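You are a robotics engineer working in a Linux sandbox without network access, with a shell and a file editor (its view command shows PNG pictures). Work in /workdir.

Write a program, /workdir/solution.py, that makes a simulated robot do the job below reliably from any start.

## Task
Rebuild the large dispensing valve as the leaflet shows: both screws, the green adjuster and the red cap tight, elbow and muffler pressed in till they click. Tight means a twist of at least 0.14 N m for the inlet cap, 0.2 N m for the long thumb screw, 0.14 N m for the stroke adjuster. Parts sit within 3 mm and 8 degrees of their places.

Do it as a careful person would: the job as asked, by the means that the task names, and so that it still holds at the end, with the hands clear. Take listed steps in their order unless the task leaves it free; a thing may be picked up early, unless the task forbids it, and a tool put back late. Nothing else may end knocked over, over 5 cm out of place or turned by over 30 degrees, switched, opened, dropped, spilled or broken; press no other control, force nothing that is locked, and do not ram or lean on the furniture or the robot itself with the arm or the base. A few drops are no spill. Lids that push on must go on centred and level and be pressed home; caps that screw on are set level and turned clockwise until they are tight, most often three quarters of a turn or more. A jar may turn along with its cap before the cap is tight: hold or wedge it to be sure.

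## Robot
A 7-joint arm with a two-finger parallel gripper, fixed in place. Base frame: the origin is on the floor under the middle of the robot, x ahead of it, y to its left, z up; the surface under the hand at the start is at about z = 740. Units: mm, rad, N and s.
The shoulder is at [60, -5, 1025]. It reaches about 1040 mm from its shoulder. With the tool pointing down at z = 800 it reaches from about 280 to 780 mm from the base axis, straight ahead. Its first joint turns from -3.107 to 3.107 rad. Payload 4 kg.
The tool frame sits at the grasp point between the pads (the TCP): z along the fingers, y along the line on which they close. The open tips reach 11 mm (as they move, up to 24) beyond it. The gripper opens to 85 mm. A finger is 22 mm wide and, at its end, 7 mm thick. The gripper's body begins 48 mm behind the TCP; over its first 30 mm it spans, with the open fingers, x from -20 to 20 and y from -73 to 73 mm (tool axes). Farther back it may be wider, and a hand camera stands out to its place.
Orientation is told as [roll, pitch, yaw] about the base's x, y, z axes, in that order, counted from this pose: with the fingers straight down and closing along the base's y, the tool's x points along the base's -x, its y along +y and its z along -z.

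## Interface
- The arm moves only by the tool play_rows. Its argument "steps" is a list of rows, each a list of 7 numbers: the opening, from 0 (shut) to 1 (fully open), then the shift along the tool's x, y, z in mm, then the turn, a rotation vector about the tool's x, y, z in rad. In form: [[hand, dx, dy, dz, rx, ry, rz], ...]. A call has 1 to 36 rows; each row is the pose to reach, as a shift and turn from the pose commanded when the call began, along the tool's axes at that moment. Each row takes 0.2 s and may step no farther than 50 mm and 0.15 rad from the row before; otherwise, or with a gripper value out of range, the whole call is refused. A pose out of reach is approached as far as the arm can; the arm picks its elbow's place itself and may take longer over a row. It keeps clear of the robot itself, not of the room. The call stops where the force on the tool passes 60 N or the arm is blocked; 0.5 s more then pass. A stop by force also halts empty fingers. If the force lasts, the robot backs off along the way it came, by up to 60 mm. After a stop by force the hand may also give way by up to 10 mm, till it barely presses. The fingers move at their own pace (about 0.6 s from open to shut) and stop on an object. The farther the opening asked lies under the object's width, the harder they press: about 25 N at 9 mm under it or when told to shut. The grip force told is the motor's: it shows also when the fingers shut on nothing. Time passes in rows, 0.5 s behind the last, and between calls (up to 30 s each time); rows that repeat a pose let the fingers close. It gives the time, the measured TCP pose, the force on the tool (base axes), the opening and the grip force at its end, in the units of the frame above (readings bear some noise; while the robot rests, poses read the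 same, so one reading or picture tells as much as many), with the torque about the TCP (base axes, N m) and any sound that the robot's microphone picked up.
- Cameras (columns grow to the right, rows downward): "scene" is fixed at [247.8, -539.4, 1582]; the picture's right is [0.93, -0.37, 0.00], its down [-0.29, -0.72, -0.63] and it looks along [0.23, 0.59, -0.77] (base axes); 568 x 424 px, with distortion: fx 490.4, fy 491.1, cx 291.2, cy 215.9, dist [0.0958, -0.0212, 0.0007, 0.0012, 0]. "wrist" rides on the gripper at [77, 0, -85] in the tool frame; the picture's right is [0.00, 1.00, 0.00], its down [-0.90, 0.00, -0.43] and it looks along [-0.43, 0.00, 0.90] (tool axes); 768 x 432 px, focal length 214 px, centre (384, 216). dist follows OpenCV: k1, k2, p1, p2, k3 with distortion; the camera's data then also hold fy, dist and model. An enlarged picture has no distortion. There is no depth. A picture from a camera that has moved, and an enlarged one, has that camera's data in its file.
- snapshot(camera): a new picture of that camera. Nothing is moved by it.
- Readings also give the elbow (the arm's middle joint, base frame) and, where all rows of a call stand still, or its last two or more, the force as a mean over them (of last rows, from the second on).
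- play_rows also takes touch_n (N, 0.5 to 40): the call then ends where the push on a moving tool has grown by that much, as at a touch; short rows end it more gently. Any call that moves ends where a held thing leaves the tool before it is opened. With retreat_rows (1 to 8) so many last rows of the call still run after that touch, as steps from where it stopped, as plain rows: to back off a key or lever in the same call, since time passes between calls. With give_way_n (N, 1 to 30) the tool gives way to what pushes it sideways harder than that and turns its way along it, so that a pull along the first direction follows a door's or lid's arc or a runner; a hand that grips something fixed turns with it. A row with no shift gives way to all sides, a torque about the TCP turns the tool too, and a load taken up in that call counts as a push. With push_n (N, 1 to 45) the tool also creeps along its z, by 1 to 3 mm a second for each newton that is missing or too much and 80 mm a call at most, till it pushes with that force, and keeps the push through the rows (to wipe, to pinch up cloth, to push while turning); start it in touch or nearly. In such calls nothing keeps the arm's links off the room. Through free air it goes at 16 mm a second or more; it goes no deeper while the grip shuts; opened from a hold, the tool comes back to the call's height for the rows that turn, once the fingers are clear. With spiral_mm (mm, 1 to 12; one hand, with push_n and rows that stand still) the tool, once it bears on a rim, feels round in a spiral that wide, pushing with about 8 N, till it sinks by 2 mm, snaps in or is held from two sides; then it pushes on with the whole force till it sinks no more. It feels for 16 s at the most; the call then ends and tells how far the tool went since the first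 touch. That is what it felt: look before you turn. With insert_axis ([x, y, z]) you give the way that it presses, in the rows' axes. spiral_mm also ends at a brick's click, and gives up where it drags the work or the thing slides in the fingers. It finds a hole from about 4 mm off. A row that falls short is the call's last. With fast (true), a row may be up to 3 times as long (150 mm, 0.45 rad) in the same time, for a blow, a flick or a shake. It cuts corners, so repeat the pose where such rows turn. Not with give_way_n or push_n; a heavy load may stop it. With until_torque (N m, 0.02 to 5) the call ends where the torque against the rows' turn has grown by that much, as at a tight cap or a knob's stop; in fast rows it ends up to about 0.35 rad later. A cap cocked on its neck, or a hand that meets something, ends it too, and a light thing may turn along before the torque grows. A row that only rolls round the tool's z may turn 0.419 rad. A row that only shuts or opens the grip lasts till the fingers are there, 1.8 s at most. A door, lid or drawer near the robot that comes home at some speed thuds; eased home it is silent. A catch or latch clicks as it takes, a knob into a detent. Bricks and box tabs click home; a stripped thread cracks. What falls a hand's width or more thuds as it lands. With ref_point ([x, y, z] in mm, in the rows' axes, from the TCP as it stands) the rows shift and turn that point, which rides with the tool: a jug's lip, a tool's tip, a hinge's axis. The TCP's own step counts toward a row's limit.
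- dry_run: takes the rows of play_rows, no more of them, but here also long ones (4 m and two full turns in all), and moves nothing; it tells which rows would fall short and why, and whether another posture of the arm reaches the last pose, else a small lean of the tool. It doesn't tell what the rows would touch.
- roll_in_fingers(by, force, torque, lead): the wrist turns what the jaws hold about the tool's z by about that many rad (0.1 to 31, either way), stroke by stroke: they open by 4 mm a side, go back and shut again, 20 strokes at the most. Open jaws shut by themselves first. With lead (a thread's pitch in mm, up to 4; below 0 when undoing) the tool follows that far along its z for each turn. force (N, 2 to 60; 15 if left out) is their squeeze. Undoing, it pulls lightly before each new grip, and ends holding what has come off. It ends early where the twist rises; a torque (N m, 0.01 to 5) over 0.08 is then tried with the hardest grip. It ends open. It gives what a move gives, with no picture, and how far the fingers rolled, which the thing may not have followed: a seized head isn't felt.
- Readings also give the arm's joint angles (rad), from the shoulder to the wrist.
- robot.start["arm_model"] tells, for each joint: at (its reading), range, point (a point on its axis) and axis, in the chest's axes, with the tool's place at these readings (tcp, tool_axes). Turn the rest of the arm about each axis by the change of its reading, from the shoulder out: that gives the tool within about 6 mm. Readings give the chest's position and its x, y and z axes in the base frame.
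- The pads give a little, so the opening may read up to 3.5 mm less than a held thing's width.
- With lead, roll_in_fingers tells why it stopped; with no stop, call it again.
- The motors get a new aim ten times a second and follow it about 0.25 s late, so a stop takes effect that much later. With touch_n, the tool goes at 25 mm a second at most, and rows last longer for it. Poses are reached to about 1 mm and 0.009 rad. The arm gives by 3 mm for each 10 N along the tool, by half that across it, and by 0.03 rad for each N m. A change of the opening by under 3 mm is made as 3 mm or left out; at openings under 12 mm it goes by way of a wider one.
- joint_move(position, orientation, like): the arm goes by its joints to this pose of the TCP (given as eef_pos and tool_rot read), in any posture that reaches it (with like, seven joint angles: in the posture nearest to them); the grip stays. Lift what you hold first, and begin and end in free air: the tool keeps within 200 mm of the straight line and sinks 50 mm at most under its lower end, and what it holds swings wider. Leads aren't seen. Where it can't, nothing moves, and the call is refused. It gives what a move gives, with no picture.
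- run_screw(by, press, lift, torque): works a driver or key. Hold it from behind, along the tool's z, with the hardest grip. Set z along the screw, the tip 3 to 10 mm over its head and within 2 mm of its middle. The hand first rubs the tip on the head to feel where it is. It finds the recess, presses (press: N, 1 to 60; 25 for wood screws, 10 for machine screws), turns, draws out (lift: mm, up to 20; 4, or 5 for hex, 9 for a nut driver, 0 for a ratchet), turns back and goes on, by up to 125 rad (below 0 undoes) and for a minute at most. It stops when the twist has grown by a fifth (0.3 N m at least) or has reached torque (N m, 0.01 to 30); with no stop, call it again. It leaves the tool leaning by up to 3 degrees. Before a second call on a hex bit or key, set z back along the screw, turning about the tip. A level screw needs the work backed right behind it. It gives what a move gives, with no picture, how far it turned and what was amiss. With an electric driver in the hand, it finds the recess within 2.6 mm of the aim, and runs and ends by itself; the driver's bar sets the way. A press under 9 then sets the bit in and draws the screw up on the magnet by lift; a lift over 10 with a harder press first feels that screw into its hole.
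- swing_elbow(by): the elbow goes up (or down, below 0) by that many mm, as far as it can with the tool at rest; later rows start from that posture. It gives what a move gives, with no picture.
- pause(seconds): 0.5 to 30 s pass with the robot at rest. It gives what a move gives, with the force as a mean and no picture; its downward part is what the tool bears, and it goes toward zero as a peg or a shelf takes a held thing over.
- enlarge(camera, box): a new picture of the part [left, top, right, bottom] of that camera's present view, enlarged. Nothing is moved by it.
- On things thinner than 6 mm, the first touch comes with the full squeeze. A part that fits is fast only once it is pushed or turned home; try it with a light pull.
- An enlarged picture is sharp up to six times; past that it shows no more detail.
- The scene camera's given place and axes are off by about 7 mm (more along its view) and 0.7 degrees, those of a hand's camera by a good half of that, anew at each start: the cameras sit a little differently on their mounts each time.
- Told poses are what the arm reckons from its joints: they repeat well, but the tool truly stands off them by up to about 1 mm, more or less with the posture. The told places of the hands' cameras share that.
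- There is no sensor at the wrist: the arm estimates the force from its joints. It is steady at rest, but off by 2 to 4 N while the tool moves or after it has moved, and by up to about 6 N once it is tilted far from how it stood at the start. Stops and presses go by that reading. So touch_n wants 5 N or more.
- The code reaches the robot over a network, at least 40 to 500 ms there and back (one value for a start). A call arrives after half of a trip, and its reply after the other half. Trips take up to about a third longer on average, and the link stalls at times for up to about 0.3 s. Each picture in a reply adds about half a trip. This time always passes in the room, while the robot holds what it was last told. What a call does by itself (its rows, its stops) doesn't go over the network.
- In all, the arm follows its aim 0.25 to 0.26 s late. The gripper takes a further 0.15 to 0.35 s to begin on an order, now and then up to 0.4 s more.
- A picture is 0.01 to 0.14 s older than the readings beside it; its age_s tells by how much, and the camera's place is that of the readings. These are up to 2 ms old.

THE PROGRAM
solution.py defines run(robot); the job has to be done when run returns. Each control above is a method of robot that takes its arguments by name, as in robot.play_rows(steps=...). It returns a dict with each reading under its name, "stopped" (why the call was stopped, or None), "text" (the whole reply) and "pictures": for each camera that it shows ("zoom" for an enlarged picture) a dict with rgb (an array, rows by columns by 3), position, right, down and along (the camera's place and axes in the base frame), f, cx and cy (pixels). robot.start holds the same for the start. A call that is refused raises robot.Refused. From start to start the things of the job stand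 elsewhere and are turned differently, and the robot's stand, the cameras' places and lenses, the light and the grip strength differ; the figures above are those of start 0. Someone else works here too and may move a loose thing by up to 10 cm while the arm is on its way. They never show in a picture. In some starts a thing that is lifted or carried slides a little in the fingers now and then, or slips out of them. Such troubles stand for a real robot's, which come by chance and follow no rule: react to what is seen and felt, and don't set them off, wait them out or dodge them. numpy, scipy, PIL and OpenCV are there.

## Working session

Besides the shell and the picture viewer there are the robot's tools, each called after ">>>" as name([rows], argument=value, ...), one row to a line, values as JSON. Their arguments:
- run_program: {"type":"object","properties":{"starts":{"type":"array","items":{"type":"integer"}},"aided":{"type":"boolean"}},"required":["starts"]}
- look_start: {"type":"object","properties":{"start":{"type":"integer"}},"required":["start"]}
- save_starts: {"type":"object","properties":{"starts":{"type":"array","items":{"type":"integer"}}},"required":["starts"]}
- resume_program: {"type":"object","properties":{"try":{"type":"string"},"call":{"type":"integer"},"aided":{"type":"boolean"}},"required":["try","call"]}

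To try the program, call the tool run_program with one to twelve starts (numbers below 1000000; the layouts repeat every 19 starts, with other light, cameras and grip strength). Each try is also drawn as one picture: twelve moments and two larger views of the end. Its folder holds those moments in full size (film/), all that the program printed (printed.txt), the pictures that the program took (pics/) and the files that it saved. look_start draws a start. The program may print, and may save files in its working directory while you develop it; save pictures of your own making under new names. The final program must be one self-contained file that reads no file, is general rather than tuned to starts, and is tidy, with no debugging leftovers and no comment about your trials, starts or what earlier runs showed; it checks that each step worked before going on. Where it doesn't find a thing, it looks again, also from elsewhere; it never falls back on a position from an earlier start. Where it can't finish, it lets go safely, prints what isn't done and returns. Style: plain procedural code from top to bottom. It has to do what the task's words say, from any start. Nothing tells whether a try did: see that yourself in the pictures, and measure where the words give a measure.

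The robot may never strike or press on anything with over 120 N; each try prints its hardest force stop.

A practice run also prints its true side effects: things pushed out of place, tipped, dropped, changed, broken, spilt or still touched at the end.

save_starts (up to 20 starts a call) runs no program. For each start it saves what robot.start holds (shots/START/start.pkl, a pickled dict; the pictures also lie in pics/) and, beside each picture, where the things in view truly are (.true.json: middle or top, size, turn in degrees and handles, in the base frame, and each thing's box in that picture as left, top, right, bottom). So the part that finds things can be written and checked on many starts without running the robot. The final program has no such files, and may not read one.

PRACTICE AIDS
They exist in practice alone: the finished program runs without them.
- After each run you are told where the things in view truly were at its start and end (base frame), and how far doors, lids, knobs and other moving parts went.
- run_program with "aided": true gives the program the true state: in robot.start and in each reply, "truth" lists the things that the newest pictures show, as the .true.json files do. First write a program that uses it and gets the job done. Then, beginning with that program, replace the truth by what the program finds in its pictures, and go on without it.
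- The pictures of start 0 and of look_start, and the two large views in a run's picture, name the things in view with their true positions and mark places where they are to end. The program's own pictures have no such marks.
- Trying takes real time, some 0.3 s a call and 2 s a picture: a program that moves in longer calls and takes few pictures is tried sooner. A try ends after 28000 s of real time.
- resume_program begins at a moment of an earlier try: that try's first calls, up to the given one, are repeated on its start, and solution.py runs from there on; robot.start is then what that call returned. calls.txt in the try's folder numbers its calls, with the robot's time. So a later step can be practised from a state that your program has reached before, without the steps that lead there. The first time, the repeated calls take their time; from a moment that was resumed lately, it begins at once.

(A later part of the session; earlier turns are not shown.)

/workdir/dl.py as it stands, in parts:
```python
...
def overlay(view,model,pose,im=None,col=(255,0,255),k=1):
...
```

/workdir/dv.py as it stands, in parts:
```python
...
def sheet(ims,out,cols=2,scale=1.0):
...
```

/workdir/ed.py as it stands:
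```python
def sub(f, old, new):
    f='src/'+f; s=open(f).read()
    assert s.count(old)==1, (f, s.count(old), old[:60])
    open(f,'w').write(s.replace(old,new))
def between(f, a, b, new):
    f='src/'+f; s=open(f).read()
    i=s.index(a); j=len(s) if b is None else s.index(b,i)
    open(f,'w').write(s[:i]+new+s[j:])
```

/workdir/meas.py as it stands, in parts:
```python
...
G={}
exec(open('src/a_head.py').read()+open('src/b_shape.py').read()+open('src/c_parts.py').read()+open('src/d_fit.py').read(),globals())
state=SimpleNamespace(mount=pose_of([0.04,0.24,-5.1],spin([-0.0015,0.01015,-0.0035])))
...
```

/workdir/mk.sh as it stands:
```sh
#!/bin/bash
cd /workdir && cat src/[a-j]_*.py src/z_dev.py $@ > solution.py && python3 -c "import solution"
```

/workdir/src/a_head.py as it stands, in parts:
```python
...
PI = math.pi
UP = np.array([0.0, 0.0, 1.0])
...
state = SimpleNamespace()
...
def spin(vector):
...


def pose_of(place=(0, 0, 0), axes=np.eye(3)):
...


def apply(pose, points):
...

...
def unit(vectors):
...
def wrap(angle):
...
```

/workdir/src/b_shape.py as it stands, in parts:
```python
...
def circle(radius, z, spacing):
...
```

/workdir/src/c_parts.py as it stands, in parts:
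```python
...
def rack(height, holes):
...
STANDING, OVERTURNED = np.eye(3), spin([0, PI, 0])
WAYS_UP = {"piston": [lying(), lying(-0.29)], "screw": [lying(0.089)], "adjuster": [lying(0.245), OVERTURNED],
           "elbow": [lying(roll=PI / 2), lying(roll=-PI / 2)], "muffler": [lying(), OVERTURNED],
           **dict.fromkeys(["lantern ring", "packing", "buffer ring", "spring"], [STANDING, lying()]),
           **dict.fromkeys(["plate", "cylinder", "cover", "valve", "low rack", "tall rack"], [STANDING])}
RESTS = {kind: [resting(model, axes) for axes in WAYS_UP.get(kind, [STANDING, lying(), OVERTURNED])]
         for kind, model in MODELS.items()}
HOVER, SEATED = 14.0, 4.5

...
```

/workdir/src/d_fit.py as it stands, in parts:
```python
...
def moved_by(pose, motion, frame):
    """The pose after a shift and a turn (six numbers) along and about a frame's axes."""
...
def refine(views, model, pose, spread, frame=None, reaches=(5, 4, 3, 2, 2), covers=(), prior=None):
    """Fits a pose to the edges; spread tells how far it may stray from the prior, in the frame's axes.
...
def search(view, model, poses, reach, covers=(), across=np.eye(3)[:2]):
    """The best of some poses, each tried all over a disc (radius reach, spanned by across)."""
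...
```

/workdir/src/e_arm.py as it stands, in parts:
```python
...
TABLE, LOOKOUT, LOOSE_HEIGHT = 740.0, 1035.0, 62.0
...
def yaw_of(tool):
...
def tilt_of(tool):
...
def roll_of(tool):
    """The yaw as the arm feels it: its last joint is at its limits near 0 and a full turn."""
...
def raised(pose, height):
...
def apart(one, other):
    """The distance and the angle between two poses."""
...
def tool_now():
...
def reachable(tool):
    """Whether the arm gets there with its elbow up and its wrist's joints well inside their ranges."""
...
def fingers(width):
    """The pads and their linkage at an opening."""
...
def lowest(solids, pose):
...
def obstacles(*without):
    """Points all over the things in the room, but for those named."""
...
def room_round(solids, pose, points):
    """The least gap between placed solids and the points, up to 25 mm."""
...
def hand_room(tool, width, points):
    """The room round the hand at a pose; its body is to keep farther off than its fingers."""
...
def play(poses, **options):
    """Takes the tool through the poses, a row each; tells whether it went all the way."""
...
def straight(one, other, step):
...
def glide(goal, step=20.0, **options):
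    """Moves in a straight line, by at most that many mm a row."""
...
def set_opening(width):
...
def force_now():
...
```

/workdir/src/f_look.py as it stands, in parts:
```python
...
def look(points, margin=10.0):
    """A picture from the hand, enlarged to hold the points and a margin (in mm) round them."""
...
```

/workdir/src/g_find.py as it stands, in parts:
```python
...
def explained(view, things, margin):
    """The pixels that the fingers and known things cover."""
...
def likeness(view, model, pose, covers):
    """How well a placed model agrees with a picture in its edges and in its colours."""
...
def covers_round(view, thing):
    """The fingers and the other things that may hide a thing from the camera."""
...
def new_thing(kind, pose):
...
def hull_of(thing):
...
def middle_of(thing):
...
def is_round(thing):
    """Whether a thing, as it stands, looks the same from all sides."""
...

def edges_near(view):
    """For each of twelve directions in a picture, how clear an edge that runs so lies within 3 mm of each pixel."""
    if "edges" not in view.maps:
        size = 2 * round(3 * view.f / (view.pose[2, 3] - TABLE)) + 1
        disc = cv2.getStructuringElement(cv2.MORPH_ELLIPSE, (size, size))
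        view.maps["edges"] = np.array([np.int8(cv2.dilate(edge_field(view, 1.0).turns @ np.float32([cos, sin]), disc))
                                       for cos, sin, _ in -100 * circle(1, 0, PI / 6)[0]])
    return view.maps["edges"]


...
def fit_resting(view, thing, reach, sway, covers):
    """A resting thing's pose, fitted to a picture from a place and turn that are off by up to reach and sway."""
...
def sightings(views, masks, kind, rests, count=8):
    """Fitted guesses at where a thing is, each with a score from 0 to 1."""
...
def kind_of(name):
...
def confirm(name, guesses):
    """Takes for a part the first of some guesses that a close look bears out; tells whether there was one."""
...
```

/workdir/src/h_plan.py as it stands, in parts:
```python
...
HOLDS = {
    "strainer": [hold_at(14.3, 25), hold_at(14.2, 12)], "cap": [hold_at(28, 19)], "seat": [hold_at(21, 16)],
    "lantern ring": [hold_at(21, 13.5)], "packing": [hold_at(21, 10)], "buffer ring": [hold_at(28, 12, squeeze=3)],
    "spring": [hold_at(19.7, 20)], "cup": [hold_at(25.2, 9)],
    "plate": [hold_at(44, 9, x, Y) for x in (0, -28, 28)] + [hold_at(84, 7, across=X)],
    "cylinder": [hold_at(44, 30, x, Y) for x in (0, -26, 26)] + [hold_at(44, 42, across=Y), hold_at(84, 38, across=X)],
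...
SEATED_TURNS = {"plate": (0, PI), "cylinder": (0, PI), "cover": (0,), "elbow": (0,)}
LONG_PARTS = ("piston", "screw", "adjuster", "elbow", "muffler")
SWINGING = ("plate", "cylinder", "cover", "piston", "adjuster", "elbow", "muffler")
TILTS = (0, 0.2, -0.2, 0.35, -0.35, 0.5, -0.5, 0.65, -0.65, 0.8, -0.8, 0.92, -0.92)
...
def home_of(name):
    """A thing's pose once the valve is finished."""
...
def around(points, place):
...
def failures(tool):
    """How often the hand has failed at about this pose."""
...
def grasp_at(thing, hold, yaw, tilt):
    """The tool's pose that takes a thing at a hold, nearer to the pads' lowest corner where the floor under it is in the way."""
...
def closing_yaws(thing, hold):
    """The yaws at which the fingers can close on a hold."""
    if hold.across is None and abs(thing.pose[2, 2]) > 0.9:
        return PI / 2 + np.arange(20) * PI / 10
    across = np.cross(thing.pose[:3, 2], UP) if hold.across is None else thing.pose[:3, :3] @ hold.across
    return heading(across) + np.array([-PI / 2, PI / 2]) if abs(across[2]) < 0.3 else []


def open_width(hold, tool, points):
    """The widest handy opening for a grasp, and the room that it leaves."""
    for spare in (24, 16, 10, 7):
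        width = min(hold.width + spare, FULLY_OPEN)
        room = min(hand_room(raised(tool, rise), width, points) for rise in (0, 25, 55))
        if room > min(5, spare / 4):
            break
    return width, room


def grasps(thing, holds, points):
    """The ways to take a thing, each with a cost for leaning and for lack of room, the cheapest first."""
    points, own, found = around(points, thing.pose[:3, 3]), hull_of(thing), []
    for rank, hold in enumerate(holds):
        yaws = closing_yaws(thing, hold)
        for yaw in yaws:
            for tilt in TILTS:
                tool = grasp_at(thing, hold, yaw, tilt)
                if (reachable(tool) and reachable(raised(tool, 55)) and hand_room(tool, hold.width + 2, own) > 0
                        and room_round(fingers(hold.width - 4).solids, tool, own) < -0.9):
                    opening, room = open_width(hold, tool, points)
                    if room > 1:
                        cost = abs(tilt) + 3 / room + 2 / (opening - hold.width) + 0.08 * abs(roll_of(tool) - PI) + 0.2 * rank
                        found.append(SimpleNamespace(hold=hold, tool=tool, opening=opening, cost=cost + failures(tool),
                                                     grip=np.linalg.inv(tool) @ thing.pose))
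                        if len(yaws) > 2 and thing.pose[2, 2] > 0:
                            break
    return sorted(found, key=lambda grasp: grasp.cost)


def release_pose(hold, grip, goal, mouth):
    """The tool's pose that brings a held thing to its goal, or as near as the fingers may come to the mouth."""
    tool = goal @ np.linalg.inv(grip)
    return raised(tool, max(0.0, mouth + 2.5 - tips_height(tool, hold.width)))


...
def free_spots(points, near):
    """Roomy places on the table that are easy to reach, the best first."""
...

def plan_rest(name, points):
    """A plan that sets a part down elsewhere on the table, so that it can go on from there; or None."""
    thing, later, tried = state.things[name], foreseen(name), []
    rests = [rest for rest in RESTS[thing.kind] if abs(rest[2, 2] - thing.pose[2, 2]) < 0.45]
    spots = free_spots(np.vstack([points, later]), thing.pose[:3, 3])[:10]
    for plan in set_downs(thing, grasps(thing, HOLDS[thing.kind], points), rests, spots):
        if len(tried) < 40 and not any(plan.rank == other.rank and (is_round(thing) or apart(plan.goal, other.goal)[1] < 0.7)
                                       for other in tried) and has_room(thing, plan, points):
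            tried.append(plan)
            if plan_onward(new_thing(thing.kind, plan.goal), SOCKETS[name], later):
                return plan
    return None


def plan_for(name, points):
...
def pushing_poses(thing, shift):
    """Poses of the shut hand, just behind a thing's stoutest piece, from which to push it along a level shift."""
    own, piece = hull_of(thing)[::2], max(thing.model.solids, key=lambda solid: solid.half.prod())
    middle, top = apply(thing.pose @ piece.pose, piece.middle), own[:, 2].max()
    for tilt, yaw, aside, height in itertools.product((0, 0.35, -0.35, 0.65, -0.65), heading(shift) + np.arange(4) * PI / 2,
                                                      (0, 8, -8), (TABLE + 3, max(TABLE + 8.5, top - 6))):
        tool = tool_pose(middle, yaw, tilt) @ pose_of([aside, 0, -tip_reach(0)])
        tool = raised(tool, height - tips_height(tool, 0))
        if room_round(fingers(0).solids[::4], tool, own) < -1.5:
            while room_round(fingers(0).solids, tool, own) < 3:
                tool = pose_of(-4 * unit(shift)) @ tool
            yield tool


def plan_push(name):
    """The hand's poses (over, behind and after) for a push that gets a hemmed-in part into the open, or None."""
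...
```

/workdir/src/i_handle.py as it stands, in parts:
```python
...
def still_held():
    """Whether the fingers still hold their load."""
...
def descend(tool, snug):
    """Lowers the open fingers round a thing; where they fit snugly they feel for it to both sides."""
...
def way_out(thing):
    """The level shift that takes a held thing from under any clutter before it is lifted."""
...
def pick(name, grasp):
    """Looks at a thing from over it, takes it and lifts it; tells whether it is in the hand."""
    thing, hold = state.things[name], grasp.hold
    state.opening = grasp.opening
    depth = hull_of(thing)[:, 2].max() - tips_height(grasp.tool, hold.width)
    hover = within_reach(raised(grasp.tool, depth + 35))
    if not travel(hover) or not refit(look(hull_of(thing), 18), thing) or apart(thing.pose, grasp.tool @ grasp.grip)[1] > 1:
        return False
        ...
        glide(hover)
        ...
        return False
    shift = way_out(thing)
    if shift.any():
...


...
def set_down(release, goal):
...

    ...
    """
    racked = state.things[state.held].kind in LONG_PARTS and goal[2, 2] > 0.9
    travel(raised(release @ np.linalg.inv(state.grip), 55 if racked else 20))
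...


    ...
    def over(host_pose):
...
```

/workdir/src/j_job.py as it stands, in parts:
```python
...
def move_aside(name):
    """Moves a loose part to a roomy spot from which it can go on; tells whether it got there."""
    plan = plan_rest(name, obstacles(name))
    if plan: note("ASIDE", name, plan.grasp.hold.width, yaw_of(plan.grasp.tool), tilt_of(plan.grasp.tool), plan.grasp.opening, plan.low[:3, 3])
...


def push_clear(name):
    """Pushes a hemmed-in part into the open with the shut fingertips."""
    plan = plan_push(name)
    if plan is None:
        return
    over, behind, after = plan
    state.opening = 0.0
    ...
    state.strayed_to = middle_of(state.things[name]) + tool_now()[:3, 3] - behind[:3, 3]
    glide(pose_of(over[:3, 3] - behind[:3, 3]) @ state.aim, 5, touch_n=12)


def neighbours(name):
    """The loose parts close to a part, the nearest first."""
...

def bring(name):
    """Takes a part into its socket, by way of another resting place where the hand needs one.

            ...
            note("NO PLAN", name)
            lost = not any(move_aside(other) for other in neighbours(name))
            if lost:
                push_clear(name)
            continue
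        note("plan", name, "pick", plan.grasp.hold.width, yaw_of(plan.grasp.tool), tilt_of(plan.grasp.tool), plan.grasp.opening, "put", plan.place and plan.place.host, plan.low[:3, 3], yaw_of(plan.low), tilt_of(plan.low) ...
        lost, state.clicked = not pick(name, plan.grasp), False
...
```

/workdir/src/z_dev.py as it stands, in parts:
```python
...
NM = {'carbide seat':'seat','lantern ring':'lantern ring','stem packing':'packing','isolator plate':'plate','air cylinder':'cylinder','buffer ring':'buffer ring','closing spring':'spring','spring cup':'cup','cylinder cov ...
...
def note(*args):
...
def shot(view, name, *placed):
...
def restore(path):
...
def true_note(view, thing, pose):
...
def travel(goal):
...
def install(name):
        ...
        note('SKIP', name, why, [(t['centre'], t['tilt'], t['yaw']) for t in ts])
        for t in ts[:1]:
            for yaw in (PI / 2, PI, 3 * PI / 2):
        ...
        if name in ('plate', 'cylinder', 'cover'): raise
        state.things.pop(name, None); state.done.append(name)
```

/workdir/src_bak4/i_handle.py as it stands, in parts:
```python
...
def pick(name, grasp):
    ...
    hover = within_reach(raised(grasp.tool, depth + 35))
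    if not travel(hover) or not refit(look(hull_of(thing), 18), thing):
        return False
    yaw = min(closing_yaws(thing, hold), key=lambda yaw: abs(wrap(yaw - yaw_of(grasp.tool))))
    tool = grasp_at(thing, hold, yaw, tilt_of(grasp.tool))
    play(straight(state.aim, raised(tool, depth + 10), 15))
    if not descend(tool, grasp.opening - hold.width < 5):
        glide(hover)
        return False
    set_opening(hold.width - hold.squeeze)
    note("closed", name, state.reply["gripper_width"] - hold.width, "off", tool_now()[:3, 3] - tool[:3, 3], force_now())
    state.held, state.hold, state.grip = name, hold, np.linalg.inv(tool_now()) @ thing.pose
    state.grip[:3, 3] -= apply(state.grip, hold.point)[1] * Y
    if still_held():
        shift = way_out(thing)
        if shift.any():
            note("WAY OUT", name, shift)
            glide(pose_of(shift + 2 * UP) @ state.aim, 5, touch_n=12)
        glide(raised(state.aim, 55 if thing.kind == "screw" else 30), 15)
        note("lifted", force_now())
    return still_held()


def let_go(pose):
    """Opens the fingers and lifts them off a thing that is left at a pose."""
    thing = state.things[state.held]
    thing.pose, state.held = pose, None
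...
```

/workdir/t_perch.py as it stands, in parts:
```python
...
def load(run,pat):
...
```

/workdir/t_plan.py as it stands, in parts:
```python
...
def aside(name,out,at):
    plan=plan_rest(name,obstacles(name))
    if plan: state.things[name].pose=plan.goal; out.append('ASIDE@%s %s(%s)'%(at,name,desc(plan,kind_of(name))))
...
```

View /workdir/v/a.png

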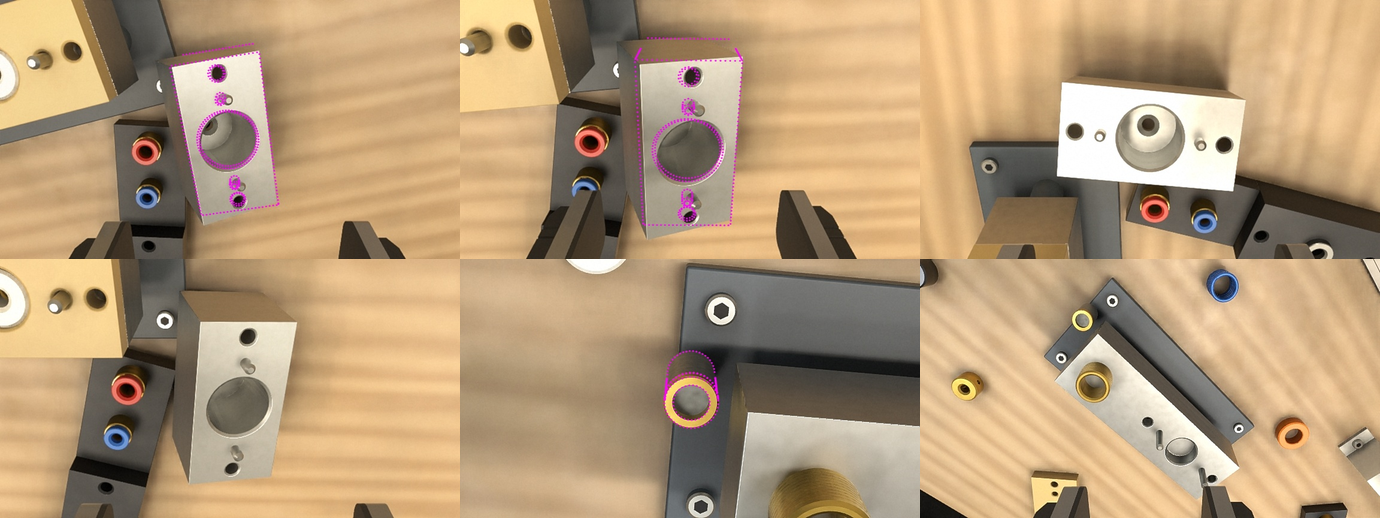

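```bash
cd /workdir && cat t_refit.py | head -40; cat > e1.py <<'EOF'
from ed import *
between('g_find.py','def refit(view','def confirm(','''def fit_leaning(view, thing, covers):
    """A thing's pose in a picture where it leans on something, with its lowest point still on its floor."""
    floor, middle = lowest(thing.model.solids, thing.pose), middle_of(thing)
    ray, frame = middle - view.pose[:3, 3], pose_of(middle)

    def grounded(pose):
        return pose_of(ray / ray[2] * (floor - lowest(thing.model.solids, pose))) @ pose

    leans = np.vstack([circle(angle, 0, 0.15)[0] for angle in (0.17, 0.33)])
    pose = search(view, thing.model, [grounded(moved_by(thing.pose, np.r_[0, 0, 0, lean], frame)) for lean in leans], 8, covers)[0]
    for reaches in ((7, 5, 4), (4, 3, 2)):
        pose = grounded(refine([view], thing.model, pose, (3, 3, 1, 0.1, 0.1, 0.1), frame, reaches, covers)[0])
    return pose


def refit(view, thing):
    """Fits a resting thing to a close picture, near where it is thought to be; tells whether it is there.

    It is taken to be end for end, or to lean, only where that fits clearly better.
    """
    covers = covers_round(view, thing)

    def rated(pose, weight):
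        edges, colours = likeness(view, thing.model, pose, covers)
        return edges * math.sqrt(colours) * weight * (0.9 if pose[2, 2] < -0.9 else 1.0), pose

    fits = [rated(fit_resting(view, thing, 12, 0.12, covers), 1.0)]
    if thing.kind not in WAYS_UP:
        flipped = new_thing(thing.kind, thing.pose @ RESTS[thing.kind][-1])
        fits.append(rated(fit_resting(view, flipped, 12, 0.12, covers), 1.0 if is_round(thing) else 0.9))
    score, pose = max(fits, key=lambda fit: fit[0])
    if 0.12 < score < 0.4:
        fits.append(rated(fit_leaning(view, new_thing(thing.kind, pose), covers), 0.7))
    score, pose = max(fits, key=lambda fit: fit[0])
    shot(view, "refit " + thing.kind, (thing.model, pose))
    note("refit", thing.kind, np.array([fit[0] for fit in fits]), "moved", pose[:3, 3] - thing.pose[:3, 3], "up", pose[2, 2])
    true_note(view, thing, pose)
    if score > 0.17:
        thing.pose = pose
    else:
        state.doubted.append((thing.kind, middle_of(thing)))
    return score > 0.17


''')
EOF
PYTHONPATH=. python3 e1.py && ./mk.sh; cat > t_lean.py <<'EOF'
from t_perch import *
import dl
out=[]; dl.note=lambda *a: out.append(a)
ims=[]
for f in [f for p in sys.argv[1].split(',') for f in sorted(glob.glob('runs/'+p+'/o*refit*.pkl'))]:
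    d=pickle.load(open(f,'rb'))
    if 'things' not in d or d.get('wood') is None: continue
    v=SimpleNamespace(rgb=d['rgb'],pose=d['pose'],f=d['f'],centre=d['centre'],fields={},maps={},covers=[(fingers(d['width']),d['tool'])],tool=d['tool'])
    kind=f.split('refit_')[1][:-4].replace('_',' ')
    th=new_thing(kind,d['placed'][0]); state.wood=d['wood']
    state.things={k:new_thing(*x) for k,x in d['things'].items() if not (x[0]==kind and np.linalg.norm(x[1][:3,3]-th.pose[:3,3])<40)}
    e,c=likeness(v,th.model,th.pose,covers_round(v,th))
    lyinground=kind not in WAYS_UP and not is_round(th)
    if e*c**.5>0.42 and not lyinground: continue
    p0=th.pose.copy(); t0=time.time(); refit(v,th); a=out[-1]
    mid=middle_of(th); tr=[t['tilt'] for t in d['truth'] or [] if NM.get(t['name'])==kind and np.linalg.norm(t['centre']-mid)<40]
    ch=apart(p0,th.pose)[1]
    print(f[5:-4],np.round(a[2],2),'tilt %.0f'%np.degrees(np.arccos(np.clip(th.pose[2,2],-1,1))),tr,'CHANGED %.2f'%ch if ch>0.1 else '','%.1fs'%(time.time()-t0),flush=True)
    if ch>0.1: ims.append(overlay(v,th.model,th.pose))
if ims: sheet(ims[:12],'v/a.png',3,.6)
EOF
python3 t_lean.py '030*,029*,027*' | cut -c1-150
```

```text
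from dl import *
import dl; dl.note=lambda *a: print('   ',*map(dl._fmt,a))
for f in sorted(glob.glob('runs/026_*/o*refit_*.pkl')):
    kind=f.split('refit_')[1][:-4].replace('_',' ')
    if kind not in ('cup','cap','seat','strainer'): continue
    d=pickle.load(open(f,'rb')); state.wood=d['wood']
    state.things={k:new_thing(*v) for k,v in d['things'].items()}
    tool=d['tool']; view=SimpleNamespace(rgb=d['rgb'],pose=d['pose'],f=d['f'],centre=d['centre'],fields={},maps={},tool=d['pose']@np.linalg.inv(np.linalg.inv(tool)@d['pose'])); view.covers=[(fingers(d['width']),view.tool)]
    th=state.things[kind]; print(f[14:21],'up',th.pose[2,2].round(1),end=''); refit(view,th)
030_start119/o013_refit_strainer [0.21 0.15 0.18] tilt 90 [111]  1.5s
030_start119/o014_refit_strainer [0.2  0.16 0.24] tilt 110 [111] CHANGED 0.39 1.8s
030_start119/o015_refit_strainer [0.1  0.07] tilt 180 [90]  0.3s
030_start119/o017_refit_strainer [0.55 0.24] tilt 90 [90]  0.4s
030_start119/o018_refit_strainer [0.43 0.25] tilt 90 [90]  0.5s
030_start119/o033_refit_cap [0.18 0.19 0.17] tilt 180 [90] CHANGED 3.14 0.9s
030_start119/o034_refit_cap [0.11 0.13 0.14] tilt 0 [90]  1.0s
030_start119/o036_refit_cap [0.75 0.5 ] tilt 90 [90]  0.6s
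030_start119/o037_refit_cap [0.58 0.45] tilt 90 [90]  0.5s
030_start119/o038_refit_cap [0.82 0.55] tilt 90 [90]  0.5s
030_start119/o069_refit_piston [0.42] tilt 90 [90]  0.3s
030_start119/o074_refit_plate [0.37 0.5 ] tilt 5 [5]  2.4s
030_start119/o079_refit_cylinder [0.29 0.45] tilt 20 [21] CHANGED 0.36 2.5s
030_start119/o080_refit_cylinder [0.18 0.41] tilt 20 [21] CHANGED 0.36 2.5s
030_start126/o047_refit_seat [0.54 0.6 ] tilt 90 [90] CHANGED 3.14 0.5s
030_start126/o048_refit_seat [0.59 0.58] tilt 90 [90]  0.5s
030_start126/o052_refit_seat [0.55 0.34] tilt 90 [90]  0.5s
030_start126/o053_refit_seat [0.61 0.48] tilt 90 [90]  0.6s
030_start126/o062_refit_lantern_ring [0.02] tilt 90 []  0.3s
030_start126/o075_refit_piston [0.32 0.23] tilt 90 [90]  1.7s
030_start126/o099_refit_spring [0.33 0.25] tilt 90 [90]  1.3s
030_start126/o112_refit_cover [0.28 0.19] tilt 0 [0] CHANGED 0.12 2.7s
030_start126/o118_refit_screw [0.37 0.16] tilt 0 [0]  1.2s
030_start126/o123_refit_screw [0.15 0.14] tilt 85 []  2.0s
030_start126/o126_refit_screw [0.31 0.21] tilt 85 []  1.2s
030_start126/o127_refit_screw [0.28 0.19] tilt 85 []  0.8s
030_start126/o128_refit_screw [0.29 0.22] tilt 85 []  0.9s
030_start126/o129_refit_screw [0.29 0.19] tilt 85 []  0.9s
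030_start126/o130_refit_screw [0.29 0.19] tilt 85 []  1.1s
030_start126/o131_refit_screw [0.29 0.19] tilt 85 []  0.8s
030_start126/o132_refit_screw [0.29 0.22] tilt 85 []  0.9s
030_start126/o133_refit_screw [0.28 0.19] tilt 85 []  0.9s
030_start126/o134_refit_screw [0.28 0.19] tilt 85 []  1.1s
030_start126/o135_refit_screw [0.26 0.19] tilt 85 []  1.5s
030_start126/o136_refit_screw [0.27 0.22] tilt 85 []  1.2s
030_start126/o137_refit_screw [0.26 0.2 ] tilt 85 []  1.3s
030_start126/o138_refit_screw [0.25 0.19] tilt 85 []  1.2s
030_start126/o139_refit_screw [0.29 0.2 ] tilt 85 []  1.0s
030_start126/o140_refit_screw [0.28 0.18] tilt 85 []  1.7s
030_start126/o141_refit_screw [0.3  0.19] tilt 85 []  1.3s
030_start126/o147_refit_screw [0.42] tilt 85 [85]  0.5s
030_start126/o149_refit_screw [0.39 0.34] tilt 85 [85]  1.1s
030_start126/o159_refit_elbow [0.4  0.31] tilt 90 [90]  1.1s
029_start107/o010_refit_strainer [0.3  0.22 0.26] tilt 90 [90]  1.7s
029_start107/o027_refit_seat [0.59 0.4 ] tilt 90 [90]  0.7s
029_start107/o028_refit_seat [0.56 0.37] tilt 90 [90]  0.7s
029_start107/o029_refit_seat [0.59 0.39] tilt 90 [90]  0.6s
029_start107/o030_refit_seat [0.59 0.39] tilt 90 [90]  0.6s
029_start107/o031_refit_seat [0.59 0.39] tilt 90 [90]  0.6s
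029_start107/o032_refit_seat [0.6 0.4] tilt 90 [90]  0.7s
029_start107/o033_refit_seat [0.58 0.39] tilt 90 [90]  0.6s
029_start107/o034_refit_seat [0.6  0.39] tilt 90 [90]  0.9s
029_start107/o035_refit_seat [0.6 0.4] tilt 90 [90]  0.7s
029_start107/o036_refit_seat [0.59 0.4 ] tilt 90 [90]  0.7s
029_start107/o045_refit_lantern_ring [0.53] tilt 90 [90]  0.4s
029_start107/o064_refit_packing [0.08] tilt 0 []  0.2s
029_start96/o013_refit_strainer [0.53 0.2 ] tilt 90 [90]  0.7s
029_start96/o014_refit_strainer [0.54 0.2 ] tilt 90 [90]  0.5s
029_start96/o015_refit_strainer [0.53 0.19] tilt 90 [90]  0.6s
029_start96/o016_refit_strainer [0.54 0.19] tilt 90 [90]  0.5s
029_start96/o017_refit_strainer [0.53 0.2 ] tilt 90 [90]  0.5s
029_start96/o018_refit_strainer [0.54 0.2 ] tilt 90 [90]  0.5s
029_start96/o019_refit_strainer [0.53 0.2 ] tilt 90 [90]  0.5s
029_start96/o020_refit_strainer [0.53 0.19] tilt 90 [90]  0.5s
029_start96/o021_refit_strainer [0.54 0.2 ] tilt 90 [90]  0.6s
029_start96/o022_refit_strainer [0.53 0.19] tilt 90 [90]  0.6s
029_start96/o023_refit_strainer [0.53 0.19] tilt 90 [90]  0.6s
029_start96/o024_refit_strainer [0.53 0.2 ] tilt 90 [90]  0.6s
029_start96/o041_refit_seat [0.01 0.01] tilt 180 []  0.4s
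029_start96/o046_refit_seat [0.02 0.02] tilt 0 []  0.4s
029_start96/o051_refit_seat [0.04 0.01] tilt 180 []  0.4s
027_start76/o032_refit_piston [0.45] tilt 90 [90]  0.6s
027_start76/o044_refit_screw [0.36 0.21] tilt 0 [0]  2.0s
027_start76/o048_refit_screw [0.37 0.17] tilt 0 [0]  2.0s
027_start76/o049_refit_screw [0.33 0.23] tilt 0 [0]  2.1s
027_start76/o050_refit_screw [0.37 0.15] tilt 0 [0]  2.2s
027_start76/o060_refit_elbow [0.07] tilt 90 [90]  0.6s
027_start76/o071_refit_muffler [0.1] tilt 90 []  0.4s
027_start78/o035_refit_piston [0.35 0.25] tilt 90 [90]  3.3s
027_start78/o049_refit_screw [0.35 0.17] tilt 0 [0]  1.5s
027_start78/o053_refit_screw [0.37 0.17] tilt 0 [0]  1.3s
027_start80/o015_refit_seat [0.01 0.01] tilt 180 []  0.3s
027_start80/o036_refit_piston [0.31 0.31] tilt 87 [90] CHANGED 0.33 2.3s
027_start80/o037_refit_piston [0.44] tilt 90 [90]  0.4s
027_start80/o049_refit_screw [0.33 0.17] tilt 0 [0]  1.8s
027_start80/o053_refit_screw [0.26 0.17] tilt 0 [0]  1.6s
027_start81/o033_refit_piston [0.32 0.22] tilt 90 [90]  3.1s
027_start81/o046_refit_screw [0.34 0.17] tilt 0 [0]  1.4s
027_start81/o050_refit_screw [0.37 0.18] tilt 0 [0]  2.0s
027_start81/o064_refit_muffler [0.03] tilt 90 []  0.6s
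027_start82/o016_refit_seat [0.01 0.01] tilt 0 []  0.4s
027_start82/o018_refit_seat [0.54 0.47] tilt 90 [90]  0.9s
027_start82/o019_refit_seat [0.52 0.34] tilt 90 [90]  0.5s
027_start82/o020_refit_seat [0.02 0.02] tilt 90 []  0.5s
027_start82/o028_refit_packing [0.01] tilt 0 []  0.2s
027_start82/o042_refit_piston [0.35 0.23] tilt 90 [90]  2.3s
027_start82/o043_refit_piston [0.5] tilt 90 [90]  0.4s
027_start82/o044_refit_piston [0.45] tilt 90 [90]  0.3s
027_start82/o058_refit_screw [0.3  0.21] tilt 0 [0]  1.3s
027_start82/o062_refit_screw [0.35 0.22] tilt 0 [0]  1.5s
027_start82/o063_refit_screw [0.25 0.25] tilt 8 [2] CHANGED 0.15 1.1s
027_start82/o064_refit_screw [0.27 0.19] tilt 0 [2]  1.2s
027_start82/o073_refit_elbow [0.01] tilt 90 []  0.3s
027_start83/o015_refit_seat [0.01 0.01] tilt 180 []  0.3s
027_start83/o034_refit_piston [0.31 0.19] tilt 90 [90]  1.4s
027_start83/o048_refit_screw [0.35 0.17] tilt 0 [0]  1.3s
027_start83/o052_refit_screw [0.33 0.21] tilt 0 [0]  1.3s
027_start83/o056_refit_adjuster [0.44] tilt 76 [76]  0.4s
027_start84/o011_refit_cap [0.03 0.02] tilt 0 []  0.5s
027_start84/o034_refit_piston [0.41] tilt 90 [90]  0.7s
027_start84/o035_refit_piston [0.44] tilt 90 [90]  0.3s
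027_start84/o047_refit_screw [0.37 0.21] tilt 0 [0]  1.6s
027_start84/o051_refit_screw [0.37 0.16] tilt 0 [0]  2.2s
```

```bash
cd /workdir && cat > e1.py <<'EOF'
from ed import *
sub('g_find.py','    if 0.12 < score < 0.4:\n','    if 0.12 < score < 0.4 and not is_racked(thing.kind, pose):\n')
sub('g_find.py','def edges_near(view):','''def is_racked(kind, pose):
    """Whether a loose part stands on its thin end, which it only does in a rack."""
    return kind in LONG_PARTS and pose[2, 2] > 0.9


def edges_near(view):''')
sub('h_plan.py','LONG_PARTS = ("piston", "screw", "adjuster", "elbow", "muffler")\n','')
sub('c_parts.py','HOVER, SEATED =','LONG_PARTS = ("piston", "screw", "adjuster", "elbow", "muffler")\nHOVER, SEATED =')
sub('c_parts.py','''           **dict.fromkeys(["lantern ring",''','''           "cylinder": [STANDING, spin([PI / 2, 0, 0])],
           **dict.fromkeys(["lantern ring",''')
sub('c_parts.py','["plate", "cylinder", "cover", "valve"','["plate", "cover", "valve"')
sub('i_handle.py','racked = state.things[state.held].kind in LONG_PARTS and goal[2, 2] > 0.9','racked = is_racked(kind_of(state.held), goal)')
sub('h_plan.py','if abs(across[2]) < 0.3 else []','if abs(across[2]) < 0.45 else []')
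sub('h_plan.py','def open_width(','''def squared(grip, hold):
    """A thing's pose in the hand once the pads have centred it and turned it square to them."""
    axis, point = grip[:3, :3] @ (UP if hold.across is None else hold.across), apply(grip, hold.point)
    turn = np.cross(axis, unit(axis * (1 - Y if hold.across is None else Y)))
    return pose_of(-point * Y) @ moved_by(grip, np.r_[0, 0, 0, turn], pose_of(point))


def open_width(''')
between('h_plan.py','def grasps(','def release_pose','''def grasps(thing, holds, points):
    """The ways to take a thing, each with a cost for leaning and for lack of room, the cheapest first."""
    points, found = around(points, thing.pose[:3, 3]), []
    for rank, hold in enumerate(holds):
        yaws = closing_yaws(thing, hold)
        for yaw in yaws:
            for tilt in TILTS:
                tool = grasp_at(thing, hold, yaw, tilt)
                if not reachable(tool) or not reachable(raised(tool, 55)):
                    continue
                grip = squared(np.linalg.inv(tool) @ thing.pose, hold)
                own = apply(tool @ grip, thing.model.hull)
                if hand_room(tool, hold.width + 2, own) <= 0 or room_round(fingers(hold.width - 4).solids, tool, own) > -0.9:
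                    continue
                opening, room = open_width(hold, tool, points)
                if room > 1:
                    cost = (abs(tilt) + 3 / room + 2 / (opening - hold.width) + 0.08 * abs(roll_of(tool) - PI) + 0.2 * rank
                            + 2 * apart(tool @ grip, thing.pose)[1] + failures(tool))
                    found.append(SimpleNamespace(hold=hold, tool=tool, grip=grip, opening=opening, cost=cost))
                    if len(yaws) > 2 and thing.pose[2, 2] > 0.999:
                        break
    return sorted(found, key=lambda grasp: grasp.cost)


''')
between('i_handle.py','    if not travel(hover) or not refit','    shift = way_out(thing)','''    if not travel(hover) or not refit(look(hull_of(thing), 18), thing):
        return False
    yaws = closing_yaws(thing, hold)
    if apart(thing.pose, grasp.tool @ grasp.grip)[1] > 1 or not len(yaws):
        return False
    tool = grasp_at(thing, hold, min(yaws, key=lambda yaw: abs(wrap(yaw - yaw_of(grasp.tool)))), tilt_of(grasp.tool))
    play(straight(state.aim, raised(tool, depth + 10), 15))
    if not descend(tool, grasp.opening - hold.width < 5):
        glide(hover)
        return False
    set_opening(hold.width - hold.squeeze)
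    note("closed", name, state.reply["gripper_width"] - hold.width, "off", tool_now()[:3, 3] - tool[:3, 3], force_now())
    state.held, state.hold, state.grip = name, hold, squared(np.linalg.inv(tool_now()) @ thing.pose, hold)
    if 3 <= state.reply["gripper_width"] - hold.width < 14:
        # A thing that leans only turns square to the pads once it hangs free.
        play(straight(state.aim, raised(tool, 14), 4) + [raised(tool, 14)] * 3)
        note("SQUARED", state.reply["gripper_width"] - hold.width)
        if state.reply["gripper_width"] - hold.width >= 3:
            glide(tool, 4, touch_n=10)
    if state.reply["gripper_width"] < hold.width - 0.5 * hold.squeeze - 1:
        state.doubted.append((thing.kind, middle_of(thing)))
    if not still_held():
        glide(hover)
        return False
''')
EOF
PYTHONPATH=. python3 e1.py && ./mk.sh; cat > t_x.py <<'EOF'
from t_plan import *
restore(sorted(glob.glob('runs/030_start126/ck_*.pkl'))[0]); state.failed=[]
th=state.things['strainer']; th.pose=pose_of([578.34, 39.29, 746.54])
state.things['packing'].pose=pose_of([590,115,740])
pts=around(obstacles('strainer'),th.pose[:3,3])
print(len(grasps(th,HOLDS['strainer'],pts)))
for hold in HOLDS['strainer'][:2]:
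  for yaw in (PI/2,PI/2+.3,3*PI/2-.3,3*PI/2,3*PI/2+.3,PI):
    print(round(yaw,2),[(t,int(reachable(grasp_at(th,hold,yaw,t))),np.round(open_width(hold,grasp_at(th,hold,yaw,t),pts)[1],1).item()) for t in (0.35,-0.35,.65,-.65,.92,-.92)])
t0=time.time(); print(plan_push('strainer'),time.time()-t0)
EOF
python3 t_x.py
```

```text
0
1.57 [(0.35, 1, -1.0), (-0.35, 1, -9.6), (0.65, 1, -1.1), (-0.65, 1, -25.4), (0.92, 1, 0.7), (-0.92, 1, -25.4)]
1.87 [(0.35, 1, -2.6), (-0.35, 1, -5.8), (0.65, 1, -2.5), (-0.65, 1, -14.4), (0.92, 1, -1.8), (-0.92, 1, -11.4)]
4.41 [(0.35, 1, -7.0), (-0.35, 1, -3.5), (0.65, 1, -18.0), (-0.65, 1, -3.2), (0.92, 1, -31.6), (-0.92, 1, -1.6)]
4.71 [(0.35, 1, -6.7), (-0.35, 1, -1.0), (0.65, 1, -17.5), (-0.65, 1, -1.1), (0.92, 1, -31.9), (-0.92, 1, -1.0)]
5.01 [(0.35, 1, -5.8), (-0.35, 1, -2.6), (0.65, 1, -14.4), (-0.65, 1, -2.5), (0.92, 1, -22.2), (-0.92, 1, -1.2)]
3.14 [(0.35, 1, -5.9), (-0.35, 1, -4.4), (0.65, 0, -6.6), (-0.65, 0, -4.5), (0.92, 0, -5.3), (-0.92, 0, -38.2)]
1.57 [(0.35, 1, -0.9), (-0.35, 1, -20.2), (0.65, 1, -0.9), (-0.65, 1, -27.6), (0.92, 1, 0.0), (-0.92, 1, -23.2)]
1.87 [(0.35, 1, -2.3), (-0.35, 1, -7.6), (0.65, 1, -2.5), (-0.65, 1, -14.4), (0.92, 1, -2.5), (-0.92, 1, -14.4)]
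4.41 [(0.35, 1, -13.2), (-0.35, 1, -3.3), (0.65, 1, -24.7), (-0.65, 1, -3.5), (0.92, 1, -34.7), (-0.92, 1, -2.0)]
4.71 [(0.35, 1, -12.6), (-0.35, 1, -0.9), (0.65, 1, -24.2), (-0.65, 1, -0.9), (0.92, 1, -38.4), (-0.92, 1, -1.0)]
5.01 [(0.35, 1, -6.9), (-0.35, 1, -2.3), (0.65, 1, -16.6), (-0.65, 1, -2.5), (0.92, 1, -29.3), (-0.92, 1, -4.0)]
3.14 [(0.35, 1, -6.2), (-0.35, 1, -5.7), (0.65, 0, -6.8), (-0.65, 0, -4.4), (0.92, 0, -5.4), (-0.92, 0, -34.7)]
(array([[ 2.43127549e-01, -9.65925826e-01,  8.87484831e-02,
         5.51377321e+02],
       [-9.07364364e-01, -2.58819045e-01, -3.31213848e-01,
         6.26420211e+01],
       [ 3.42897807e-01,  0.00000000e+00, -9.39372713e-01,
         8.52635367e+02],
       [ 0.00000000e+00,  0.00000000e+00,  0.00000000e+00,
         1.00000000e+00]]), array([[ 2.43127549e-01, -9.65925826e-01,  8.87484831e-02,
         5.54927261e+02],
       [-9.07364364e-01, -2.58819045e-01, -3.31213848e-01,
         4.93934671e+01],
       [ 3.42897807e-01,  0.00000000e+00, -9.39372713e-01,
         7.95060459e+02],
       [ 0.00000000e+00,  0.00000000e+00,  0.00000000e+00,
         1.00000000e+00]]), array([[ 2.43127549e-01, -9.65925826e-01,  8.87484831e-02,
         6.51519843e+02],
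       [-9.07364364e-01, -2.58819045e-01, -3.31213848e-01,
         7.52753717e+01],
       [ 3.42897807e-01,  0.00000000e+00, -9.39372713e-01,
         7.95060459e+02],
       [ 0.00000000e+00,  0.00000000e+00,  0.00000000e+00,
         1.00000000e+00]])) 8.855695724487305
```

```bash
cd /workdir && cat > e1.py <<'EOF'
from ed import *
between('g_find.py','def refit(view','    shot(view, "refit "','''def refit(view, thing):
    """Fits a resting thing to a close picture, near where it is thought to be; tells whether it is there.

    It is taken to be end for end, to rest another way up or to lean only where that fits clearly better.
    """
    covers, kind = covers_round(view, thing), thing.kind

    def rated(pose, weight):
        edges, colours = likeness(view, thing.model, pose, covers)
        return SimpleNamespace(pose=pose, score=edges * math.sqrt(colours) * weight * (0.9 if pose[2, 2] < -0.9 else 1.0))

    fits = [rated(fit_resting(view, thing, 12, 0.12, covers), 1.0)]
    if kind not in WAYS_UP:
        flipped = new_thing(kind, thing.pose @ RESTS[kind][-1])
        fits.append(rated(fit_resting(view, flipped, 12, 0.12, covers), 1.0 if is_round(thing) else 0.9))
    if best_of(fits).score < 0.4 and not is_racked(kind, thing.pose):
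        taken = explained(view, [other for other in state.things.values() if other is not thing], 1)
        fits += [rated(other.pose, 0.8) for other in sightings([view], [taken], kind, RESTS[kind], 5)
                 if np.linalg.norm(middle_of(other) - middle_of(thing)) < 25]
        if 0.12 < best_of(fits).score < 0.4:
            fits.append(rated(fit_leaning(view, new_thing(kind, best_of(fits).pose), covers), 0.7))
    score, pose = best_of(fits).score, best_of(fits).pose
''')
sub('g_find.py','np.array([fit[0] for fit in fits]), "moved"','np.array([fit.score for fit in fits]), "moved"')
sub('g_find.py','def fit_leaning(','''def best_of(fits):
    return max(fits, key=lambda fit: fit.score)


def fit_leaning(''')
sub('i_handle.py','''    yaws = closing_yaws(thing, hold)
    if apart(thing.pose, grasp.tool @ grasp.grip)[1] > 1 or not len(yaws):
''','''    yaws, (_, turn) = closing_yaws(thing, hold), apart(thing.pose, grasp.tool @ grasp.grip)
    if turn > 1 or np.linalg.norm(apply(thing.pose, hold.point) - apply(grasp.tool @ grasp.grip, hold.point)) > 15 or not len(yaws):
''')
sub('h_plan.py','''def plan_rest(name, points):
    """A plan that sets a part down elsewhere on the table, so that it can go on from there; or None."""''','''def plan_rest(name, points, least_move=0):
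    """A plan that sets a part down elsewhere on the table, so that it can go on from there; or None."""''')
sub('h_plan.py','''    spots = free_spots(np.vstack([points, later]), thing.pose[:3, 3])[:10]
''','''    spots = [spot for spot in free_spots(np.vstack([points, later]), thing.pose[:3, 3])
             if np.linalg.norm(spot - middle_of(thing)[:2]) >= least_move][:10]
''')
sub('h_plan.py','''    middle, top = apply(thing.pose @ piece.pose, piece.middle), own[:, 2].max()
''','''    middle, floor, top = apply(thing.pose @ piece.pose, piece.middle), own[:, 2].min(), own[:, 2].max()
''')
sub('h_plan.py','(TABLE + 3, max(TABLE + 8.5, top - 6))','(floor + 3, max(floor + 8.5, top - 6))')
sub('j_job.py','plan = plan_rest(name, obstacles(name))','plan = plan_rest(name, obstacles(name), 100)')
sub('j_job.py','''    """Pushes a hemmed-in part into the open with the shut fingertips."""
    plan = plan_push(name)
    if plan is None:
        return
''','''    """Pushes a hemmed-in part towards the open with the shut fingertips; tells whether there was a way to."""
    plan = plan_push(name)
    if plan is None:
        return False
''')
sub('j_job.py','''    glide(pose_of(over[:3, 3] - behind[:3, 3]) @ state.aim, 5, touch_n=12)
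''','''    glide(pose_of(over[:3, 3] - behind[:3, 3]) @ state.aim, 5, touch_n=12)
    return True
''')
sub('j_job.py','def bring(name):','''def make_room(name):
    """Moves a neighbour of a hemmed-in part where that helps, or else the part; tells whether there was a way to."""
    near = neighbours(name)
    if near and plan_for(name, obstacles(name, *near)) and any(move_aside(other) for other in near):
        return True
    return push_clear(name)


def bring(name):''')
sub('j_job.py','''            lost = not any(move_aside(other) for other in neighbours(name))
            if lost:
                push_clear(name)
            continue
''','''            if not make_room(name):
                state.doubted.append((thing.kind, middle_of(thing)))
            lost = True
            continue
''')
sub('z_dev.py',"state.things.pop(name, None); state.done.append(name)","state.things[name] = new_thing(kind_of(name), home_of(name)); state.done.append(name)")
sub('z_dev.py',"for t in ts[:1]:","for t in [t for t in ts if t['centre'][2] > 700][:1]:")
EOF
PYTHONPATH=. python3 e1.py && sed -i 's/plan=plan_rest(name,obstacles(name))/plan=plan_rest(name,obstacles(name),100)/' t_plan.py && ./mk.sh;  python3 t_lean.py '030*,027*,028*' | grep -E "CHANGED|cap" | cut -c1-150
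```

```text
030_start119/o014_refit_strainer [0.2  0.16 0.15 0.1  0.07 0.06 0.24] tilt 110 [111] CHANGED 0.39 3.2s
030_start119/o015_refit_strainer [0.1  0.07 0.45 0.18 0.1  0.07 0.05] tilt 90 [90] CHANGED 1.57 1.5s
030_start119/o033_refit_cap [0.18 0.19 0.62 0.42 0.22 0.15 0.11] tilt 90 [90] CHANGED 1.63 1.6s
030_start119/o034_refit_cap [0.11 0.13 0.62 0.39 0.26 0.22 0.12] tilt 90 [90] CHANGED 1.63 1.6s
030_start119/o036_refit_cap [0.75 0.5 ] tilt 90 [90]  0.5s
030_start119/o037_refit_cap [0.58 0.45] tilt 90 [90]  0.5s
030_start119/o038_refit_cap [0.82 0.55] tilt 90 [90]  0.5s
030_start119/o079_refit_cylinder [0.29 0.23 0.2  0.19 0.15 0.45] tilt 20 [21] CHANGED 0.36 4.4s
030_start119/o080_refit_cylinder [0.18 0.14 0.12 0.11 0.11 0.41] tilt 20 [21] CHANGED 0.36 4.4s
030_start126/o047_refit_seat [0.54 0.6 ] tilt 90 [90] CHANGED 3.14 0.5s
030_start126/o112_refit_cover [0.28 0.24 0.11 0.09 0.08 0.19] tilt 0 [0] CHANGED 0.12 5.6s
027_start76/o060_refit_elbow [0.07 0.4  0.17 0.18 0.15 0.11 0.33] tilt 90 [90] CHANGED 3.14 2.9s
027_start76/o071_refit_muffler [0.1  0.44 0.09 0.07 0.04] tilt 90 [] CHANGED 3.14 2.0s
027_start80/o036_refit_piston [0.31 0.24 0.21 0.15 0.31] tilt 87 [90] CHANGED 0.33 4.3s
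027_start81/o064_refit_muffler [0.03 0.35 0.08 0.07 0.04 0.39] tilt 91 [] CHANGED 0.19 4.6s
027_start84/o011_refit_cap [0.03 0.02] tilt 0 []  1.6s
028_start89/o059_refit_screw [0.3  0.21 0.3  0.39] tilt 82 [85] CHANGED 0.35 2.1s
```

View /workdir/v/a.png

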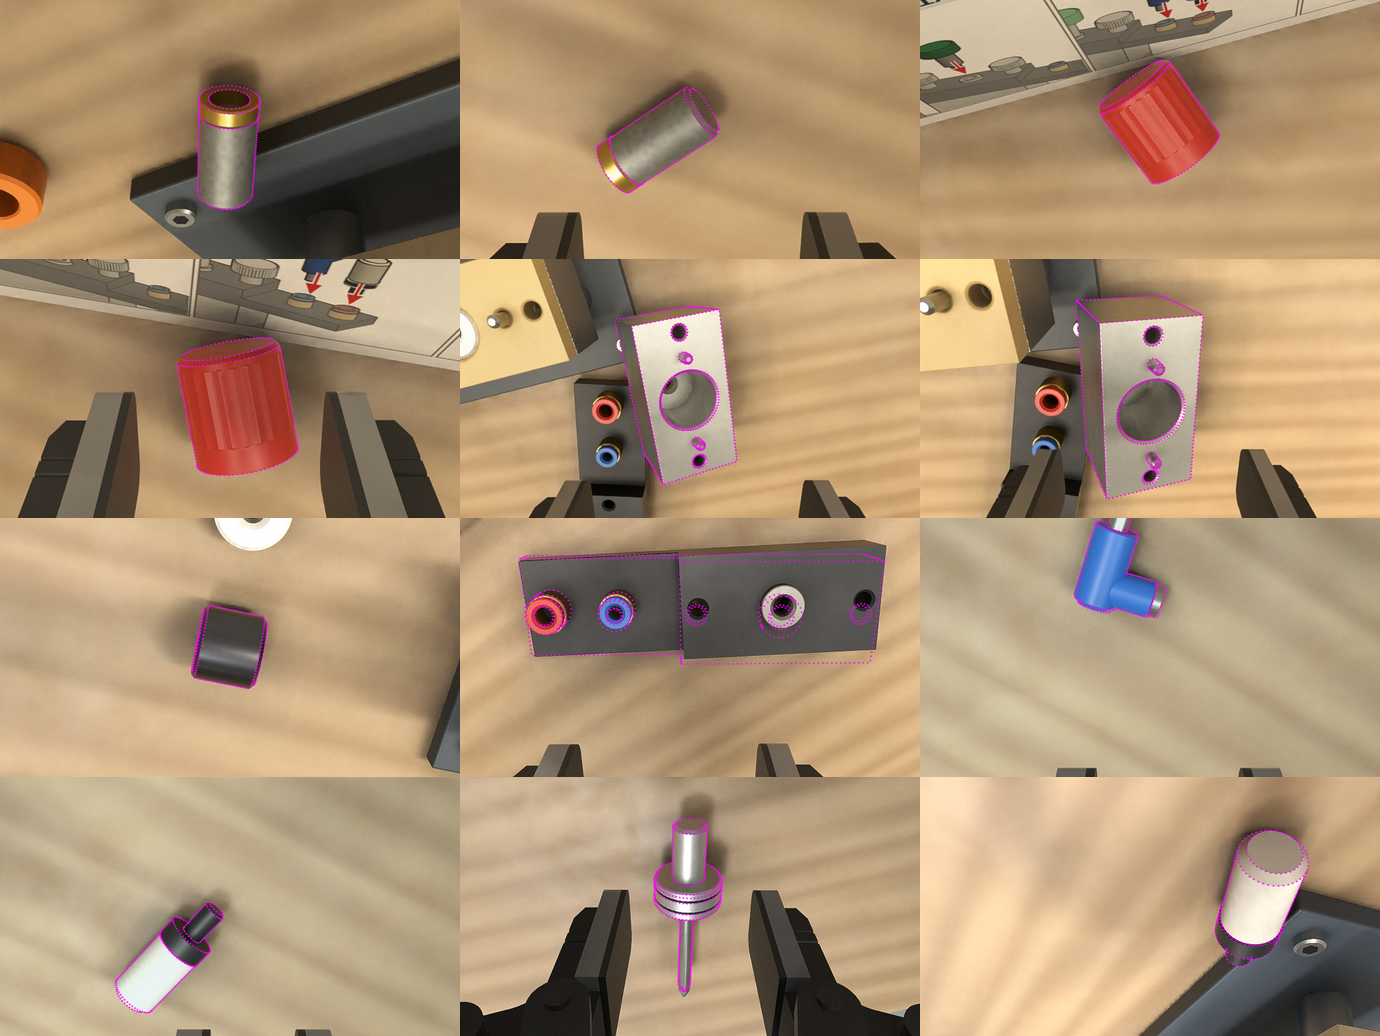

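```bash
cd /workdir && cat > e1.py <<'EOF'
from ed import *
sub('g_find.py','''        if 0.12 < best_of(fits).score < 0.4:
            fits.append(rated(fit_leaning(view, new_thing(kind, best_of(fits).pose), covers), 0.7))
''','''        fits.append(rated(fit_resting(view, new_thing(kind, best_of(fits).pose), 9, 0.07, covers), 0.8))
        if 0.12 < best_of(fits).score < 0.4:
            pose = fit_leaning(view, new_thing(kind, best_of(fits).pose), covers)
            fits.append(rated(pose, 0.7 if abs(math.acos(pose[2, 2]) - np.arccos(best_of(fits).pose[2, 2].clip(-1, 1))) > 0.07 else 0))
''')
EOF
PYTHONPATH=. python3 e1.py && ./mk.sh;  python3 t_lean.py '030*,027*' | grep -E "CHANGED|plate" | cut -c1-150
```

```text
030_start119/o014_refit_strainer [0.2  0.16 0.15 0.1  0.07 0.06 0.17 0.24] tilt 110 [111] CHANGED 0.39 4.2s
030_start119/o015_refit_strainer [0.1  0.07 0.45 0.18 0.1  0.07 0.05 0.45] tilt 90 [90] CHANGED 1.57 2.1s
030_start119/o033_refit_cap [0.18 0.19 0.62 0.42 0.22 0.15 0.11 0.62] tilt 90 [90] CHANGED 1.63 2.1s
030_start119/o034_refit_cap [0.11 0.13 0.62 0.39 0.26 0.22 0.12 0.61] tilt 90 [90] CHANGED 1.63 1.8s
030_start119/o074_refit_plate [0.37 0.28 0.28 0.3  0.5 ] tilt 5 [5]  4.7s
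030_start119/o079_refit_cylinder [0.29 0.23 0.2  0.19 0.15 0.23 0.45] tilt 20 [21] CHANGED 0.36 5.5s
030_start119/o080_refit_cylinder [0.18 0.14 0.12 0.11 0.11 0.14 0.41] tilt 20 [21] CHANGED 0.36 5.7s
030_start126/o047_refit_seat [0.54 0.6 ] tilt 90 [90] CHANGED 3.14 0.6s
030_start126/o112_refit_cover [0.28 0.24 0.11 0.09 0.08 0.47] tilt 0 [0] CHANGED 0.16 4.2s
027_start76/o060_refit_elbow [0.07 0.4  0.17 0.18 0.15 0.11 0.43] tilt 90 [90] CHANGED 3.14 2.5s
027_start76/o071_refit_muffler [0.1  0.44 0.09 0.07 0.04 0.44] tilt 90 [] CHANGED 3.14 2.4s
```

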